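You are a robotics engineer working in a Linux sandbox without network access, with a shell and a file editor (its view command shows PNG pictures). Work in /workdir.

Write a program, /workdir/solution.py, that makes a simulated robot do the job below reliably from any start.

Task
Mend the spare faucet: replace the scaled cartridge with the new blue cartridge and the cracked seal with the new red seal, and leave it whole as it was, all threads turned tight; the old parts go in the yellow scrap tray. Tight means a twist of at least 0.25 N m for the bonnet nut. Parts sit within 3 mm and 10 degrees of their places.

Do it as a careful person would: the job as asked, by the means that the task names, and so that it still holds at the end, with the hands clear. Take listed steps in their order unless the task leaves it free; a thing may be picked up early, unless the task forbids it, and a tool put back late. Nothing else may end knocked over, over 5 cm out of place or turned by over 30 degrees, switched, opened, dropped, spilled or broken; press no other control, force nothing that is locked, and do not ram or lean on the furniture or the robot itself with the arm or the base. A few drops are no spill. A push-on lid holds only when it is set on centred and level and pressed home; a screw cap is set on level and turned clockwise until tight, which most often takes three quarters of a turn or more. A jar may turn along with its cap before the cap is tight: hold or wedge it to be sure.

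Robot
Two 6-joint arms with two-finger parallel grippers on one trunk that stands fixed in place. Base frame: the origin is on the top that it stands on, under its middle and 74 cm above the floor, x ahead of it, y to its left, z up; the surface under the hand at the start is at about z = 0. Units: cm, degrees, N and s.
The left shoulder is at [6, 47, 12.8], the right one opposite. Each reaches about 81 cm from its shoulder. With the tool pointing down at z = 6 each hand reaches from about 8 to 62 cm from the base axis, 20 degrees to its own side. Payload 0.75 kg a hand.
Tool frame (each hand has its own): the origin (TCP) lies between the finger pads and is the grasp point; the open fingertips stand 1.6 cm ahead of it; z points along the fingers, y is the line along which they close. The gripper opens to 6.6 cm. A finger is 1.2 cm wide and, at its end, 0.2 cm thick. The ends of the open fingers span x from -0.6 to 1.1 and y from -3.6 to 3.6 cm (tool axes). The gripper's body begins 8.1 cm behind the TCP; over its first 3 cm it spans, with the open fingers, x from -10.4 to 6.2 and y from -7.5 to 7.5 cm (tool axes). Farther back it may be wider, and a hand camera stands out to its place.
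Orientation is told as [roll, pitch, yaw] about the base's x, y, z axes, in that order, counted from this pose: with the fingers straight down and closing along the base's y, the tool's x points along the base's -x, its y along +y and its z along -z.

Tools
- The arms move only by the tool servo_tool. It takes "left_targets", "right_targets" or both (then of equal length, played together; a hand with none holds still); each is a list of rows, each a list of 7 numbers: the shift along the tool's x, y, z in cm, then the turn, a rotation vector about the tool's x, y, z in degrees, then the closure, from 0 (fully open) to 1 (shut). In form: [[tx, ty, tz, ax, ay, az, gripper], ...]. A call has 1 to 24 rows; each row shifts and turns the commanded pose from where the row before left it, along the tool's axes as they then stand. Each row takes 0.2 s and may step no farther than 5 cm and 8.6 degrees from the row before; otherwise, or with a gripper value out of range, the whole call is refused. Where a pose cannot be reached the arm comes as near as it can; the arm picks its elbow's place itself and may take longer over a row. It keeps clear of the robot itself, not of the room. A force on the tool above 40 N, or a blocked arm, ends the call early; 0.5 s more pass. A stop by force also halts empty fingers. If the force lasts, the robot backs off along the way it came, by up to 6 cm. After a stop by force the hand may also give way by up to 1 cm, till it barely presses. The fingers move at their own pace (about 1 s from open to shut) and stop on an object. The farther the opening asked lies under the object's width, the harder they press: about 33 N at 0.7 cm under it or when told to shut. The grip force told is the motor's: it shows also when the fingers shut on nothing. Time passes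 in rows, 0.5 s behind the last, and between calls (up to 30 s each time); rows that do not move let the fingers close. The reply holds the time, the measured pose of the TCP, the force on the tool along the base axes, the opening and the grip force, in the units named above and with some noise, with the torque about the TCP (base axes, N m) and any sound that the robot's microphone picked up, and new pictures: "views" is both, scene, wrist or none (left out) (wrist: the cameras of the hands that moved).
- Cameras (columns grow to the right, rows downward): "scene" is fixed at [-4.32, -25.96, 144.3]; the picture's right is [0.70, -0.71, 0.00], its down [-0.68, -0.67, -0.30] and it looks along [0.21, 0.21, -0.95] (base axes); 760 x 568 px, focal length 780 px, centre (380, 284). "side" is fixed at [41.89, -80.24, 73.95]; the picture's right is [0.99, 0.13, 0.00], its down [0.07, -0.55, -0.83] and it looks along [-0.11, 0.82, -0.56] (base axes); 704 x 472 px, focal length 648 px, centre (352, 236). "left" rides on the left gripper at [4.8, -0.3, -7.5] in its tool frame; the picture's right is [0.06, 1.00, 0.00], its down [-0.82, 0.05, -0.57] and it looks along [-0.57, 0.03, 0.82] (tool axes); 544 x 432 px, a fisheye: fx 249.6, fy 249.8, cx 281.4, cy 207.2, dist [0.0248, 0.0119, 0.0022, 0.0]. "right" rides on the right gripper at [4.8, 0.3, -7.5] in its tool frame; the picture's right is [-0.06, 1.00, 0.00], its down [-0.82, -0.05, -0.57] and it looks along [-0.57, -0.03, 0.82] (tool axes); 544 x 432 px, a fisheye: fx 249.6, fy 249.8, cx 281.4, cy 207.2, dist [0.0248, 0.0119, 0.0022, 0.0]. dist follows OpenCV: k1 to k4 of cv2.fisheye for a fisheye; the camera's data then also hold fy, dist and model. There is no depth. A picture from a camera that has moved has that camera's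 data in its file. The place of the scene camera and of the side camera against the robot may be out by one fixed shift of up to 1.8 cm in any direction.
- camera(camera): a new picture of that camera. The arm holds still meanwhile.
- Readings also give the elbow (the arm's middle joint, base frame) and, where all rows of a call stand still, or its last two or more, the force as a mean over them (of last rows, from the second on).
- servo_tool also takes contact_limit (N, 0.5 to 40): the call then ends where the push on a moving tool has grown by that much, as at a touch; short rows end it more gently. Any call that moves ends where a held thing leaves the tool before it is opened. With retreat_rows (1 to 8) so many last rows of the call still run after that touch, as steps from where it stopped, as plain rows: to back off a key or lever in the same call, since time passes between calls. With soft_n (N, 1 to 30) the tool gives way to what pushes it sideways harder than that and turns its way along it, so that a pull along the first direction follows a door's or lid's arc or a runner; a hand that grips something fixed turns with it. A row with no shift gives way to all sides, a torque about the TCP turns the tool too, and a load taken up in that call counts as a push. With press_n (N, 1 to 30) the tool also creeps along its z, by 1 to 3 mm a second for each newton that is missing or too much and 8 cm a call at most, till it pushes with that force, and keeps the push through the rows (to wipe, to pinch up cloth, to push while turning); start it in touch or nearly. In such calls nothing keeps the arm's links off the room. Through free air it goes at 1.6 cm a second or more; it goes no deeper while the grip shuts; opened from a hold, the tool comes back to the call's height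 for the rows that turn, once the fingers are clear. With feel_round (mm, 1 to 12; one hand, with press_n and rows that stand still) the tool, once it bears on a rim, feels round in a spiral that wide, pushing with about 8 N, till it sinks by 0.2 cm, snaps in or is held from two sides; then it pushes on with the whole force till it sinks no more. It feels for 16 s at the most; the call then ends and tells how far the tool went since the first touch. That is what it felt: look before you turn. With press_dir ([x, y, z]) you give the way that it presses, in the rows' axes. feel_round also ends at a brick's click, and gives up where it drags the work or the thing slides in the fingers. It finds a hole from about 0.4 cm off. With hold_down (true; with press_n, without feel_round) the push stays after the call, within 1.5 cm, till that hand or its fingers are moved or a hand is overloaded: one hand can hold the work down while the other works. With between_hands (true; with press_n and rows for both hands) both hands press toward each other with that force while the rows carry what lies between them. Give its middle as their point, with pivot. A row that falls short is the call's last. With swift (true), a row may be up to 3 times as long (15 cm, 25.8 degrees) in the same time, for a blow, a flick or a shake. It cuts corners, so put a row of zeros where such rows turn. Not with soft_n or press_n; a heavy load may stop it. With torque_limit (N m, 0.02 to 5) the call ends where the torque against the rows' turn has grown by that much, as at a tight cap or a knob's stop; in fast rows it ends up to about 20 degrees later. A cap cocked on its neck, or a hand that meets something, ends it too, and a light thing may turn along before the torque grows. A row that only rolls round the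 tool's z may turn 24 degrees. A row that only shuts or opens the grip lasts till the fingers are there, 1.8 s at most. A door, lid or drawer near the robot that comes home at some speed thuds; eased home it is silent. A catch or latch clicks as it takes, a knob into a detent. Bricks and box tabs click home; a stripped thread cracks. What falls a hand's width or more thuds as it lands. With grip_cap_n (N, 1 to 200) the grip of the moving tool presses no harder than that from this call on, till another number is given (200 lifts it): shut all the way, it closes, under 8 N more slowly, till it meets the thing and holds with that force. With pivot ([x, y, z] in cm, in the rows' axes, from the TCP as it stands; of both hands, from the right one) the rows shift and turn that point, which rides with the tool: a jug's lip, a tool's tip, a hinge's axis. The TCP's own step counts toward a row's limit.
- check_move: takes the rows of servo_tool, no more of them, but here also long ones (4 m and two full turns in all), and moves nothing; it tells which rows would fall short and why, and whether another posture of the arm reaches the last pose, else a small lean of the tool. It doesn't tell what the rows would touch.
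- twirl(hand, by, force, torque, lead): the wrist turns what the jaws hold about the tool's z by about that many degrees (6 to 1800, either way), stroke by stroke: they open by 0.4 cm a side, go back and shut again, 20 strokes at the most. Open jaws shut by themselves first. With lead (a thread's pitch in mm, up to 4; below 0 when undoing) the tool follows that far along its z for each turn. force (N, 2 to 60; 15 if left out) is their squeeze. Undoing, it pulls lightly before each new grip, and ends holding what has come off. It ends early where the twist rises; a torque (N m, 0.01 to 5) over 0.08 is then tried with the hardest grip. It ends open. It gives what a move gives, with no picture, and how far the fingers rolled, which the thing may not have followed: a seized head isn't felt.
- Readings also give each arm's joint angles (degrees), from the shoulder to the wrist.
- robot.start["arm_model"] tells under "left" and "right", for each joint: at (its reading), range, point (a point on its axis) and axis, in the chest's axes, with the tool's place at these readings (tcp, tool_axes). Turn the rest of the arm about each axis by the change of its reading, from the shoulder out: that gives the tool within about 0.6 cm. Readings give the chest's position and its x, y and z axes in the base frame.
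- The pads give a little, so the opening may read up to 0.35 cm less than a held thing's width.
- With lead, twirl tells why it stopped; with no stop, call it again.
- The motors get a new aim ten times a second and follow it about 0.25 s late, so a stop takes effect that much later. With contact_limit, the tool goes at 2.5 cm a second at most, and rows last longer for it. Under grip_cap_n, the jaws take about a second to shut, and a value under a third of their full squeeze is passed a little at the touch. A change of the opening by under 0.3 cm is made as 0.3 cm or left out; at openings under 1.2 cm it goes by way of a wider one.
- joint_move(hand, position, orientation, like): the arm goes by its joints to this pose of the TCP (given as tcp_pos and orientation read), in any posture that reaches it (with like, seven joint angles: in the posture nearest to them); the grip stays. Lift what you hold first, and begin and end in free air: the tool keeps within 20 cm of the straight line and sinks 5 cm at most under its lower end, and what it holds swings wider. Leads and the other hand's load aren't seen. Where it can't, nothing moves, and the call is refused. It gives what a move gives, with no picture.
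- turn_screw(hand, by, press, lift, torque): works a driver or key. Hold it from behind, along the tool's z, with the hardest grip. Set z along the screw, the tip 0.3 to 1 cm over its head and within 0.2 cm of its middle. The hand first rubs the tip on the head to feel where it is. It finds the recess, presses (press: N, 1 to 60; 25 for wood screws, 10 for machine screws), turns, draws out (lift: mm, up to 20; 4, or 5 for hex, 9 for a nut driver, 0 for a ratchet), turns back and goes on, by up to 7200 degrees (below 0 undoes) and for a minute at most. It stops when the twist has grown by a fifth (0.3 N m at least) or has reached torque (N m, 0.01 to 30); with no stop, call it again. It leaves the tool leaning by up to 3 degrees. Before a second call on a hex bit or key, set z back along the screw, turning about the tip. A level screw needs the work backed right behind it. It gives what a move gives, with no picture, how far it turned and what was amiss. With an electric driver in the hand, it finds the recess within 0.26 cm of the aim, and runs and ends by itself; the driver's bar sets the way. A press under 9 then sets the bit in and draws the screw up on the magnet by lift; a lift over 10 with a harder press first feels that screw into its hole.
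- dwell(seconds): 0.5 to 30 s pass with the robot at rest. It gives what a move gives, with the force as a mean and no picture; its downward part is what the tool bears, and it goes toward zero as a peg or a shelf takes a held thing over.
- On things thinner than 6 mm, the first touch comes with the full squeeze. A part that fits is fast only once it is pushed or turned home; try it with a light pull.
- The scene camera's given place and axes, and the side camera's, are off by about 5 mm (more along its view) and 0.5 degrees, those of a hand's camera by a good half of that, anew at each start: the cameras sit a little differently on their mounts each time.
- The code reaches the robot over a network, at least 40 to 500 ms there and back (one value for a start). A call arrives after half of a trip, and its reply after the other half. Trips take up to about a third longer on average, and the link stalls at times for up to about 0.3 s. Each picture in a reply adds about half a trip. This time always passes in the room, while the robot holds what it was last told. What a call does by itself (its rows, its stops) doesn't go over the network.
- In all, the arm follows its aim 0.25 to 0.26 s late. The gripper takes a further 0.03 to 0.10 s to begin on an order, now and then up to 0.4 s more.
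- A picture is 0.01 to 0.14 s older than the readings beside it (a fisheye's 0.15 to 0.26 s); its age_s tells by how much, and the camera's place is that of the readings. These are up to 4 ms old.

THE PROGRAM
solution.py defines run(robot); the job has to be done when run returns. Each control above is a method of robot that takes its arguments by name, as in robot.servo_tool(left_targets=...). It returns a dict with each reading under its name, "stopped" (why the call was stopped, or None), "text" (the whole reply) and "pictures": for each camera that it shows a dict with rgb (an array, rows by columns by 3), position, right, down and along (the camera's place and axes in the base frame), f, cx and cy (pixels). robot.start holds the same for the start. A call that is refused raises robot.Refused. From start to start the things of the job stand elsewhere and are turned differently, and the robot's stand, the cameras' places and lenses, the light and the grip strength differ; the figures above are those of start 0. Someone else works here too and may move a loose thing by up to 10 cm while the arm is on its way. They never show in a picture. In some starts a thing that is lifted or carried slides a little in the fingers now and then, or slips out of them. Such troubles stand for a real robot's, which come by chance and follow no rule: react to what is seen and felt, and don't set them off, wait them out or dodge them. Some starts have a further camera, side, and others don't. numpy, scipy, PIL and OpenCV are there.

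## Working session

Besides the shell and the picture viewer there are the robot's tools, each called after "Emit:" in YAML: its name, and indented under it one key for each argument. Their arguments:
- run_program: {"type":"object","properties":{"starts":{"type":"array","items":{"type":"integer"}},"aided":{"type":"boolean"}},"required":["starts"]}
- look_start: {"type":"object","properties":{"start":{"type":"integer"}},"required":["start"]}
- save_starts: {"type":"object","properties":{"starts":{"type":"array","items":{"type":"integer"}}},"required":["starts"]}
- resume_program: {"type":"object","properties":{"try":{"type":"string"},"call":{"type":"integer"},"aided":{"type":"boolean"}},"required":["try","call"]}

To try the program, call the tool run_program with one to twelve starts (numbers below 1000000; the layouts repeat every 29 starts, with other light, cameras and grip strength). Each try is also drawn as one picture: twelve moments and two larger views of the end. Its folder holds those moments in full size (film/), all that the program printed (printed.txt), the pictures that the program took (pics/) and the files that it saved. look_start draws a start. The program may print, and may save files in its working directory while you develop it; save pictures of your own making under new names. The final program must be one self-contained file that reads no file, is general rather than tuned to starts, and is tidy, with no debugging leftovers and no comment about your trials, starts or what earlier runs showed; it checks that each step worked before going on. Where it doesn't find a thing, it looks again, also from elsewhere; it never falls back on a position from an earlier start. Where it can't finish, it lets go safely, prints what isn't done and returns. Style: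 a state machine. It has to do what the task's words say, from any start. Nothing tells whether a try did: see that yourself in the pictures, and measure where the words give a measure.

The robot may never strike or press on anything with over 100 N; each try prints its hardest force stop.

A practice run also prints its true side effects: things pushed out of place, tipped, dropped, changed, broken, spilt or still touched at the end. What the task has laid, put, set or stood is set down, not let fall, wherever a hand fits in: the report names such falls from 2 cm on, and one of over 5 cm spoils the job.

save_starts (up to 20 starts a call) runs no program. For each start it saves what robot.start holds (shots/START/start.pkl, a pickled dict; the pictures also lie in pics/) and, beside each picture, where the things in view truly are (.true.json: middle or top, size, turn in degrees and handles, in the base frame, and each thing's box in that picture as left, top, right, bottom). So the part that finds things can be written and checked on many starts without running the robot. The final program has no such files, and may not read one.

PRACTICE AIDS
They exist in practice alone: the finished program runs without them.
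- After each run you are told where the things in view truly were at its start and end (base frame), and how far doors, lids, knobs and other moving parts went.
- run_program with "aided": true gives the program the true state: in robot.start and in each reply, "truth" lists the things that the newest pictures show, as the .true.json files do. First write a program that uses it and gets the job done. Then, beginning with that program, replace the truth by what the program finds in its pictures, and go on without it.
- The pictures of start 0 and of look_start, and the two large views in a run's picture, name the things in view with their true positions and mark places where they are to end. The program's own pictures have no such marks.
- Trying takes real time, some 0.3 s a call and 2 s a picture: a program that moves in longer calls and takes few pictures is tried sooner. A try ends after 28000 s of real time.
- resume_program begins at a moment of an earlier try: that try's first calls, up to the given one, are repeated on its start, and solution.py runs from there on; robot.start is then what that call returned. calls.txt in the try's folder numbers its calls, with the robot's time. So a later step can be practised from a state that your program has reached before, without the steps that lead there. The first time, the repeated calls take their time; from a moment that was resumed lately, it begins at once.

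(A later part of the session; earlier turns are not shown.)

View /workdir/pics/m.png

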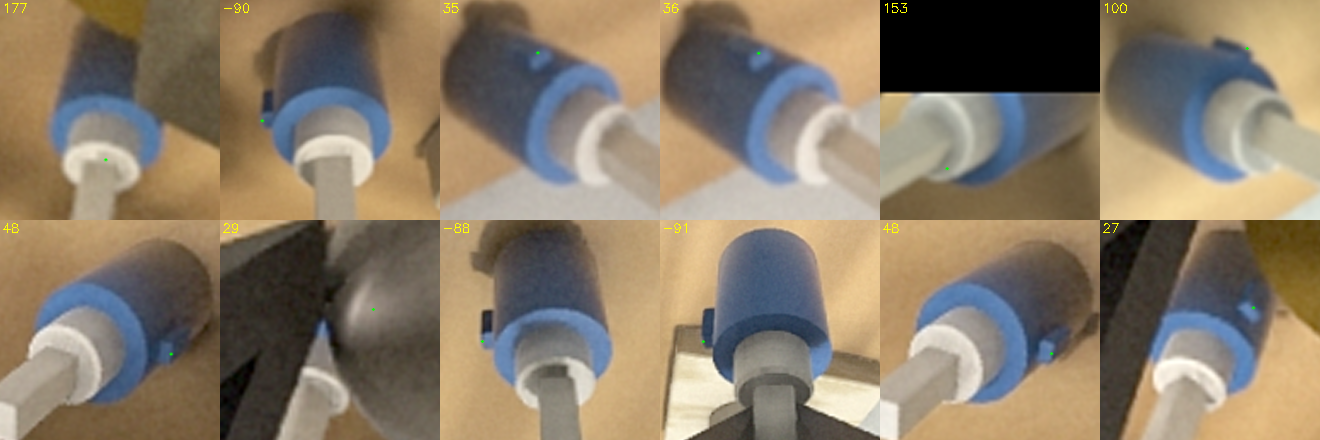

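```bash
cd /workdir; ls; wc -l src/*.py; cat build.py
```

```text
__pycache__
board.py
build.py
bundle.py
calib.py
data.py
dev_head.py
dims.pkl
dims.py
dims2.pkl
exp1.py
exp2.py
exp3.py
fake.py
fing.py
kin.py
lib.py
logs.py
mont.py
old
pics
runs
shots
show.sh
solution.py
src
start0
t1.py
t2.py
t3.py
t4.py
t5.py
t6.py
vis.py
  279 src/a_base.py
  143 src/b_solids.py
  147 src/c_board.py
  236 src/d_arm.py
  176 src/e_bench.py
  981 total
import sys,glob,re
# build.py dev <extra file> | final
mode=sys.argv[1]; parts=[open(f).read() for f in sorted(glob.glob('/workdir/src/*.py'))]
if mode!='final':
    parts.insert(1,open('/workdir/dev_head.py').read())
    for f in sys.argv[2:]: parts.append('\n\n'+open(f).read())
src=''.join(parts)
if mode=='final': src=''.join(l for l in src.splitlines(True) if '# DEV' not in l)
compile(src,'solution.py','exec')
open('/workdir/solution.py' if mode!='lib' else '/workdir/lib.py','w').write(src)
```

```bash
cd /workdir; cat src/a_base.py src/b_solids.py
```

```text
"""Mends the spare faucet: strips it, scraps the old seal and cartridge, fits the new ones and builds it up again.

The hand cameras find everything by fitting the parts' known shapes to picture edges. Lengths are in cm."""
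import copy
from collections import namedtuple

import cv2
import numpy as np

UP = np.array([0.0, 0.0, 1.0])
FULL_OPEN = 6.6


class Trouble(Exception):
    """A step did not work out."""


# ---------------------------------------------------------------- geometry

def vec(*values):
    return np.array(values, float)


def rot(v):
    return cv2.Rodrigues(np.asarray(v, float))[0]


def rot_vector(R):
    return cv2.Rodrigues(np.ascontiguousarray(R))[0].ravel()


def rot_y(degrees):
    return rot([0, np.radians(degrees), 0])


def rot_z(degrees):
    return rot([0, 0, np.radians(degrees)])


def nearest_rotation(M):
    u, _, v = np.linalg.svd(M)
    return u @ v


def unit(v):
    return v / (np.linalg.norm(v, axis=-1, keepdims=True) + 1e-9)


def wrap(degrees, period=360):
    return (degrees + period / 2) % period - period / 2


def bearing(v):
    return np.degrees(np.arctan2(v[1], v[0]))


def level_length(v):
    return np.hypot(v[..., 0], v[..., 1])


def grid(*axes):
    return np.stack(np.meshgrid(*axes, indexing="ij"), -1).reshape(-1, len(axes)).astype(float)


def attitude(heading, lean=0.0):
    """Tool axes: fingers down, their tips swung by `lean` toward `heading`, the jaws closing level."""
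    return rot_z(heading) @ rot_y(-lean) @ np.diag([-1.0, 1.0, -1.0])


class Pose(namedtuple("Pose", "p R")):
    """A position and three axes."""

    def __matmul__(self, other):
        return Pose(self.place(other.p), self.R @ other.R)

    def inverse(self):
        return Pose(-self.p @ self.R, self.R.T)

    def place(self, points):
        return points @ self.R.T + self.p

    def local(self, points):
        return (points - self.p) @ self.R

    def plus(self, shift):
        return Pose(self.p + shift, self.R)

    def changed(self, change):
        return Pose(self.p + change[:3], rot(change[3:]) @ self.R)

    def change_from(self, other):
        return np.r_[self.p - other.p, rot_vector(self.R @ other.R.T)]

    def at_height(self, z):
        return Pose(vec(self.p[0], self.p[1], z), self.R)

    def back(self, distance):
        return self.plus(-distance * self.R[:, 2])

    @property
    def yaw(self):
        return bearing(self.R[:, 1]) - 90

    @property
    def tilt(self):
        return np.degrees(np.arccos(np.clip(self.R[2, 2], -1, 1)))


def upright(x=0.0, y=0.0, z=0.0, yaw=0.0):
    return Pose(vec(x, y, z), rot_z(yaw))


def read_pose(reply, side):
    roll, pitch, yaw = reply[side + "_orientation"]
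    return Pose(vec(*reply[side + "_tcp_pos"]), rot_z(yaw) @ rot_y(pitch) @ rot([np.radians(roll), 0, 0]) @ attitude(0))


class Kinematics:
    """The arm's six turning joints, as robot.start describes them."""
    JOINTS = [0, 1, 3, 4, 5, 6]

    def __init__(self, start, side):
        model = start["arm_model"][side]
        chest = np.array(start["chest position"])
        self.home = np.radians(model["at"])[self.JOINTS]
        self.limits = np.radians(model["range"])[self.JOINTS]
        self.points = np.array(model["point"])[self.JOINTS] + chest
        self.axes = unit(np.array(model["axis"])[self.JOINTS])
        self.tool = Pose(np.array(model["tcp"]) + chest, nearest_rotation(np.array(model["tool_axes"]).T))

    def forward(self, q):
        """The tool's pose and its Jacobian."""
        R, t, axes, points = np.eye(3), np.zeros(3), np.empty((6, 3)), np.empty((6, 3))
        for i in range(6):
            axes[i], points[i] = R @ self.axes[i], R @ self.points[i] + t
            R = R @ rot(self.axes[i] * (q[i] - self.home[i]))
            t = points[i] - R @ self.points[i]
        pose = Pose(t, R) @ self.tool
        return pose, np.vstack([np.cross(axes, pose.p - points).T, axes.T])

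    def inverse(self, pose, q):
        """Joint angles near q for a pose, and by how much they miss it."""
        q, scale = np.array(q, float), vec(1, 1, 1, 20, 20, 20)
        for _ in range(30):
            now, J = self.forward(q)
            miss, J = scale * pose.change_from(now), scale[:, None] * J
            if np.abs(miss).max() < 2e-3:
                break
            step = np.linalg.solve(J.T @ J + 0.3 * np.eye(6), J.T @ miss)
            q += step * min(1.0, 0.4 / np.abs(step).max())
            q[2] = max(q[2], np.radians(14))
        return q, np.linalg.norm(miss)


# ---------------------------------------------------------------- pictures

def sample(image, uv):
    """Bilinear values of a picture at pixel positions of any shape; zero outside it."""
    flat = uv.reshape(-1, 2)
    table = np.zeros((-(-max(len(flat), 1) // 1024) * 1024, 2), np.float32)
    table[:len(flat)] = np.clip(flat, -9, 9999)
    out = cv2.remap(image, table.reshape(-1, 1024, 2), None, cv2.INTER_LINEAR)
    return out.reshape(-1, *image.shape[2:])[:len(flat)].reshape(*uv.shape[:-1], *image.shape[2:])


def profiles(image, uv, normal, steps):
    return sample(image, uv[:, None] + steps[None, :, None] * normal[:, None])


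def peak_centre(strength, steps):
    """Where along each profile its strongest rise lies, to a fraction of a pixel."""
    top = np.maximum(strength - 0.4 * strength.max(1, keepdims=True), 0) * (strength > 0)
    return (top * steps).sum(1) / (top.sum(1) + 1e-6)


# One finger's corners in the tool frame, y counted outward from its pad: back, tip, tip, pad's edge.
FINGER = np.array([[1.108, 1.6, -0.501], [0.876, 0.0, 1.614], [-0.161, 0.0, 1.617], [-0.722, 0.052, -1.141]])


class View:
    """One picture, the maps drawn from it, and its camera (axes: right, down, along)."""

    def __init__(self, picture):
        axes = np.array([picture["right"], picture["down"], picture["along"]], float).T
        self.pose = Pose(vec(*picture["position"]), nearest_rotation(axes))
        self.focal = vec(picture["f"], picture.get("fy", picture["f"]))
        self.centre = vec(picture["cx"], picture["cy"]) - 0.5
        self.dist = picture.get("dist")
        self.rgb = np.asarray(picture["rgb"], np.float32)
        self.crisp, self.soft = (cv2.GaussianBlur(self.rgb, (0, 0), blur) for blur in (0.7, 1.0))
        red, green, blue = cv2.split(self.soft)
        self.value = np.maximum(np.maximum(red, green), blue)
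        self.warmth = (red - blue) / (red + blue + 20)
        level = np.percentile(self.value[::6, ::6], 85)
        dark = (self.value < 22) | ((self.value < 0.3 * level) & (self.warmth < 0.25))
        self.lit = 1 - cv2.dilate(dark.astype(np.uint8), np.ones((5, 5), np.uint8)).astype(np.float32)
        gx, gy = (cv2.Sobel(self.soft, -1, *way, scale=0.125) for way in ((1, 0), (0, 1)))
        xx, yy, xy = (cv2.GaussianBlur((a * b).sum(-1), (0, 0), 0.8) for a, b in ((gx, gx), (gy, gy), (gx, gy)))
        self.noise = max(1.0, 1.5 * float(np.sqrt(np.percentile((xx + yy)[::4, ::4], 55))))
        self.grain = np.dstack([xx - yy, 2 * xy]) / (xx + yy + (1.5 * self.noise) ** 2)[..., None]
        self.clear = np.ones_like(self.value)

    def posed(self, pose):
        """The same picture, with the camera's pose given in another frame."""
        other = copy.copy(self)
        other.pose = pose
        return other

    def mask_hand(self, mount, width):
        """Leaves out the fingers and the dark corners; `mount` is the camera's pose in the tool frame."""
        cv2.circle(self.clear, tuple(int(v) for v in self.centre), 480, 0.0, 400)
        for sign in (-1, 1):
            back, tip, heel, root = self.posed(mount).project((FINGER + [0, width / 2, 0]) * [1, sign, 1])
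            shape = np.int32([back, tip, heel, root, 5 * root - 4 * heel, back + [600 * sign, 600], back + [600 * sign, 0]])
            cv2.fillPoly(self.clear, [shape], 0.0)
            cv2.polylines(self.clear, [shape], True, 0.0, 6)

    def _bend(self, angle):
        k, a = self.dist, angle * angle
        return 1 + a * (k[0] + a * (k[1] + a * (k[2] + a * k[3])))

    def project(self, points):
        X = self.pose.local(points)
        if self.dist is None:
            return X[..., :2] / np.maximum(X[..., 2:], 1e-3) * self.focal + self.centre
        radius = level_length(X) + 1e-9
        angle = np.arctan2(radius, X[..., 2])
        return X[..., :2] * (angle * self._bend(angle) / radius)[..., None] * self.focal + self.centre

    def at_height(self, uv, z):
        """Where the rays through these pixels meet a level plane."""
        m = (np.asarray(uv, float) - self.centre) / self.focal
        radius = np.linalg.norm(m, axis=-1, keepdims=True) + 1e-9
        angle = np.arctan(radius)
        for _ in range(0 if self.dist is None else 8):
            angle = radius / self._bend(angle)
        rays = np.concatenate([m * np.sin(angle) / radius, np.cos(angle)], -1) @ self.pose.R.T
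        return self.pose.p + rays * (z - self.pose.p[2]) / np.minimum(rays[..., 2:], -1e-3)

    def slope(self, points):
        """Pixels of the points, and how they move for each cm of shift."""
        uv = self.project(points)
        return uv, np.stack([self.project(points + 1e-3 * e) - uv for e in np.eye(3)], -1) * 1e3

    def edge_frame(self, points, tangents, outward):
        """Pixels of edge points, their outward normals in the picture, and how far they move along these per cm."""
        uv, slope = self.slope(points)
        along = unit(np.einsum("nij,nj->ni", slope, tangents))
        normal = np.c_[along[:, 1], -along[:, 0]]
        normal *= np.where(np.einsum("ni,nij,nj->n", normal, slope, outward) < 0, -1, 1)[:, None]
        return uv, normal, np.einsum("ni,nij->nj", normal, slope)


def fit_mount(view, width):
    """For a view posed in the tool frame: the camera position at which the fingers' outline fits, and how well."""
    points, tangents, outward = [], [], []
    for sign in (-1, 1):
        corner = (FINGER + [0, width / 2, 0]) * [1, sign, 1]
        for a, b, t, out in ((1, 0, np.linspace(0.12, 1, 14), [1, 0, 1]), (1, 2, np.linspace(0.2, 0.8, 8), [0, -sign, 0]),
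                             (2, 3, np.linspace(0.08, 1, 14), [0, -sign, 0])):
            points.append(corner[a] + t[:, None] * (corner[b] - corner[a]))
            tangents.append(np.tile(corner[b] - corner[a], (len(t), 1)))
            outward.append(np.tile(out, (len(t), 1)))
    points, tangents, outward = np.vstack(points), np.vstack(tangents), np.vstack(outward)
    normal, (uv, slope) = view.edge_frame(points, tangents, outward)[1], view.slope(points)
    span = np.arange(-0.8, 0.81, 0.08)
    shifts = grid(span, span, span[::2])
    moved = uv + (shifts @ slope.reshape(-1, 3).T).reshape(len(shifts), -1, 2)
    level = np.log(view.value + 15)
    inner = sample(level, moved - 2.5 * normal)
    score = np.clip(sample(level, moved + 2.5 * normal) - inner, -0.3, 0.7).sum(1) - 0.5 * inner.sum(1)
    shift, steps = shifts[score.argmax()], np.arange(-4, 4.1, 0.5)
    for scale in (2.0, 0.8, 0.8):
        uv, normal, gain = view.edge_frame(points + shift, tangents, outward)
        grey = profiles(view.rgb, uv, normal, steps).mean(-1)
        miss = peak_centre(grey[:, 2:] - grey[:, :-2], steps[1:-1])
        weight = np.clip((grey[:, -3:] - grey[:, :3]).mean(1) / 25, 0, 1) ** 2 / (1 + (miss / scale) ** 2)
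        shift = shift + np.linalg.solve(gain.T @ (gain * weight[:, None]) + np.eye(3), gain.T @ (weight * miss))
    return view.pose.p - shift, weight.mean()


# ---------------------------------------------------------------- solids and their edges

class Solid:
    """A rigid shape. Each row of `edges` is a point, its tangent, the normals of the two faces that meet
    there and 1 for a crease; `bulk` holds tests that tell which points lie inside."""

    def __init__(self, edges=np.zeros((0, 13)), bulk=()):
        self.edges, self.bulk = edges, list(bulk)

    def __add__(self, other):
        return Solid(np.vstack([self.edges, other.edges]), self.bulk + other.bulk)

    def moved(self, pose):
        edges = self.edges.copy()
        edges[:, :12] = (edges[:, :12].reshape(-1, 3) @ pose.R.T).reshape(-1, 12)
        edges[:, :3] += pose.p
        return Solid(edges, [lambda X, test=test: test(pose.local(X)) for test in self.bulk])

    def hides(self, points, eye):
        ray = (eye - points)[:, None]
        X = points[:, None] + np.hstack([unit(ray) * (0.12 * 1.33 ** np.arange(12))[:, None], ray * np.linspace(0.2, 0.8, 10)[:, None]])
        return np.any([np.zeros(len(X), bool)] + [test(X).any(1) for test in self.bulk], 0)

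    def outline(self, eye):
        """The rows of `edges` that show from `eye`."""
        ray = eye - self.edges[:, :3]
        one, other = (ray * self.edges[:, 6:9]).sum(1) > 0, (ray * self.edges[:, 9:12]).sum(1) > 0
        rows = self.edges[(one != other) | (one & (self.edges[:, 12] > 0))]
        return rows[~self.hides(rows[:, :3], eye)]


def turned(*profile, spacing=0.2):
    """A solid about z. The profile runs up the outside and in over the top: (radius, height, crease)."""
    r, z, crease = np.array(profile, float).T
    faces = np.vstack([[0, -1], unit(np.c_[np.diff(z), -np.diff(r)])])
    angle = np.arange(48) * np.pi / 24

    def ring(radial, axial, by=0.0):
        return np.c_[radial * np.cos(angle + by), radial * np.sin(angle + by), np.full(48, axial)]

    rows = []
    for k in range(len(r) - 1):
        rim = np.c_[ring(r[k], z[k]), ring(1, 0, np.pi / 2), ring(*faces[k]), ring(*faces[k + 1]), np.full(48, crease[k])]
        rows.append(rim[::1 if r[k] > 1.15 else 2])
        count = round((z[k + 1] - z[k]) / spacing) if r[k + 1] > 0 else 0
        for t in (np.arange(count) + 0.5) / max(count, 1):
            rows.append(np.c_[ring(r[k] + t * (r[k + 1] - r[k]), z[k] + t * (z[k + 1] - z[k])),
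                              ring(-faces[k + 1, 1], faces[k + 1, 0]), ring(*faces[k + 1], -np.pi / 48),
                              ring(*faces[k + 1], np.pi / 48), np.zeros(48)])
    top = z.argmax() + 1
    return Solid(np.vstack(rows), [lambda X: level_length(X) < np.interp(X[..., 2], z[:top], r[:top], 0, 0) - 0.04])


def block(x0, x1, y0, y1, z0, z1, spacing=0.2):
    middle, half = vec(x0 + x1, y0 + y1, z0 + z1) / 2, vec(x1 - x0, y1 - y0, z1 - z0) / 2
    axes, rows = np.eye(3), []
    for k in range(3):
        count = max(round(2 * half[k] / spacing), 1)
        for t in (2 * np.arange(count) + 1) / count - 1:
            rows += [[*middle + half * (t * axes[k] + a + b), *axes[k], *a, *b, 1]
                     for a in (axes[k - 1], -axes[k - 1]) for b in (axes[k - 2], -axes[k - 2])]
    return Solid(np.array(rows), [lambda X: (np.abs(X - middle) < half - 0.04).all(-1)])


def doubt_of(shift, turn, arm=np.zeros(3)):
    """The square root of a pose's covariance: it may be off by these cm and degrees, and it turns
    about a point from which `arm` leads to its origin."""
    root = np.diag(np.r_[shift, np.radians(turn)])
    root[:3, 3:] = np.cross(root[3:, 3:], arm).T
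    return root


def seen_edges(view, solid, pose, cover):
    """The solid's edge points that show in the view, counted from its origin, and their tangents."""
    rows = solid.outline(pose.local(view.pose.p))
    points = pose.place(rows[:, :3])
    clear = (sample(view.clear, view.project(points)) > 0.5) & ~cover.hides(points, view.pose.p)
    return points[clear] - pose.p, rows[clear, 3:6] @ pose.R.T


DRAWS = np.vstack([np.zeros(6), np.random.RandomState(0).randn(3000, 6)])


def scan_solid(view, solid, pose, doubt, cover=Solid(), count=2000):
    """Tries poses within the doubt; returns the one whose edges best run along the picture's, and how well."""
    points, tangents = seen_edges(view, solid, pose, cover)
    if len(points) < 20:
        return pose, 0.0
    pick = np.linspace(0, len(points) - 1, min(len(points), 140)).astype(int)
    uv, slope = view.slope(pose.p + points[pick])
    along = unit(np.einsum("nij,nj->ni", slope, tangents[pick]))
    across = np.c_[along[:, 1] ** 2 - along[:, 0] ** 2, -2 * along[:, 0] * along[:, 1]]
    slope = np.concatenate([slope, np.cross(points[pick, None], slope)], -1).reshape(-1, 6) @ doubt
    draws = 1.2 * DRAWS[:count]
    for narrow in (0.3, 0.1, 0.0):
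        moved = uv + (draws @ slope.T).reshape(len(draws), -1, 2)
        score = np.einsum("knc,nc->k", sample(view.grain, moved), across) / (len(pick) + 10)
        best = np.argsort(0.004 * (draws ** 2).sum(1) - score)[:count // 100]
        draws = (draws[best, None] + narrow * DRAWS[:30]).reshape(-1, 6)
    return pose.changed(doubt @ draws[0]), float(score[best[0]])


def fit_solid(view, solid, pose, doubt, cover=Solid(), start=None):
    """The pose near the given one at which the solid's edges fit best, and the share of them that is seen there."""
    given, prior = pose, np.linalg.inv(doubt @ doubt.T)
    pose = start or scan_solid(view, solid, pose, doubt, cover)[0]
    for reach in (3.5, 2.5, 1.8, 1.5):
        points, tangents = seen_edges(view, solid, pose, cover)
        if len(points) < 20:
            return given, 0.0
        uv, normal, gain = view.edge_frame(points + pose.p, tangents, np.cross(tangents, view.pose.p - pose.p))
        steps = np.arange(-reach - 1.5, reach + 1.6, 0.5)
        colour = profiles(view.crisp, uv, normal, steps)
        rise = np.linalg.norm(colour[:, 2:] - colour[:, :-2], axis=-1)
        left, here, right = rise[:, :-2], rise[:, 1:-1], rise[:, 2:]
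        peaks = (here >= left) * (here > right) * here / (here + 3 * view.noise)
        best = np.arange(len(uv)), (peaks * np.exp(-0.5 * (steps[2:-2] / reach) ** 2)).argmax(1)
        found = steps[2:-2][best[1]] + 0.25 * np.clip((right - left)[best] / ((2 * here - left - right)[best] + 1e-6), -1, 1)
        trust = np.clip(2.5 * peaks[best] - 0.6, 0, 1)
        J, change, step = np.c_[gain, np.cross(points, gain)], pose.change_from(given), np.zeros(6)
        for _ in range(4):
            miss = found - J @ step
            weight = 0.3 * trust / (1 + (miss / (0.6 * reach)) ** 2) ** 2
            step = np.linalg.solve(J.T @ (J * weight[:, None]) + prior, J.T @ (weight * found) - prior @ change)
        pose = pose.changed(step)
    return pose, float((trust * (np.abs(miss) < 0.8)).sum() / (len(miss) + 10))


# Each shape stands on its origin. The cartridge's lug points along x, the spout and the lever's handle against it.
NUT = turned((2.27, 0, 1), (2.27, 2.7, 1), (1.14, 2.7, 1), (1.14, 0, 0))
DOME = turned((2.64, 0, 1), (2.64, 3.42, 0), (1.81, 4.21, 0), (1.24, 4.21, 1), (1.24, 0, 0))
SEAL = turned((1.51, 0, 1), (1.51, 0.4, 1), (1.03, 0.4, 1), (1.03, 0, 0))
LEVER = turned((1.48, 0, 1), (1.48, 2.1, 0), (1.21, 2.4, 1), (0, 2.4, 0)) + block(-7.8, -0.9, -0.9, 0.9, 1.54, 2.17)
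BARREL = (turned((1.51, 0, 1), (1.51, 3.79, 1), (0, 3.79, 0)) + turned((0.96, 3.79, 1), (0.96, 4.93, 1), (0, 4.93, 0))
          + block(-0.45, 0.45, -0.45, 0.45, 4.93, 7.5))
LUG = block(1.4, 1.81, -0.28, 0.28, 2.05, 3.04, spacing=0.1)
CARTRIDGE = BARREL + LUG
BODY = (turned((3.39, 3.7, 1), (3.39, 4.0, 1), (0, 4.0, 0)) + turned((2.64, 4.0, 1), (2.64, 9.89, 1), (0, 9.89, 0))
        + turned((1.86, 9.89, 1), (1.86, 11.27, 1), (1.56, 11.27, 1), (1.56, 0, 0))
        + turned((1.15, 2.0, 0), (1.15, 9.02, 1), (0, 9.02, 0)).moved(Pose(vec(0, 0, 6.56), rot_y(-79.2))))
TRAY = block(-5, 5, -6.5, 6.5, 0, 2.5)
```

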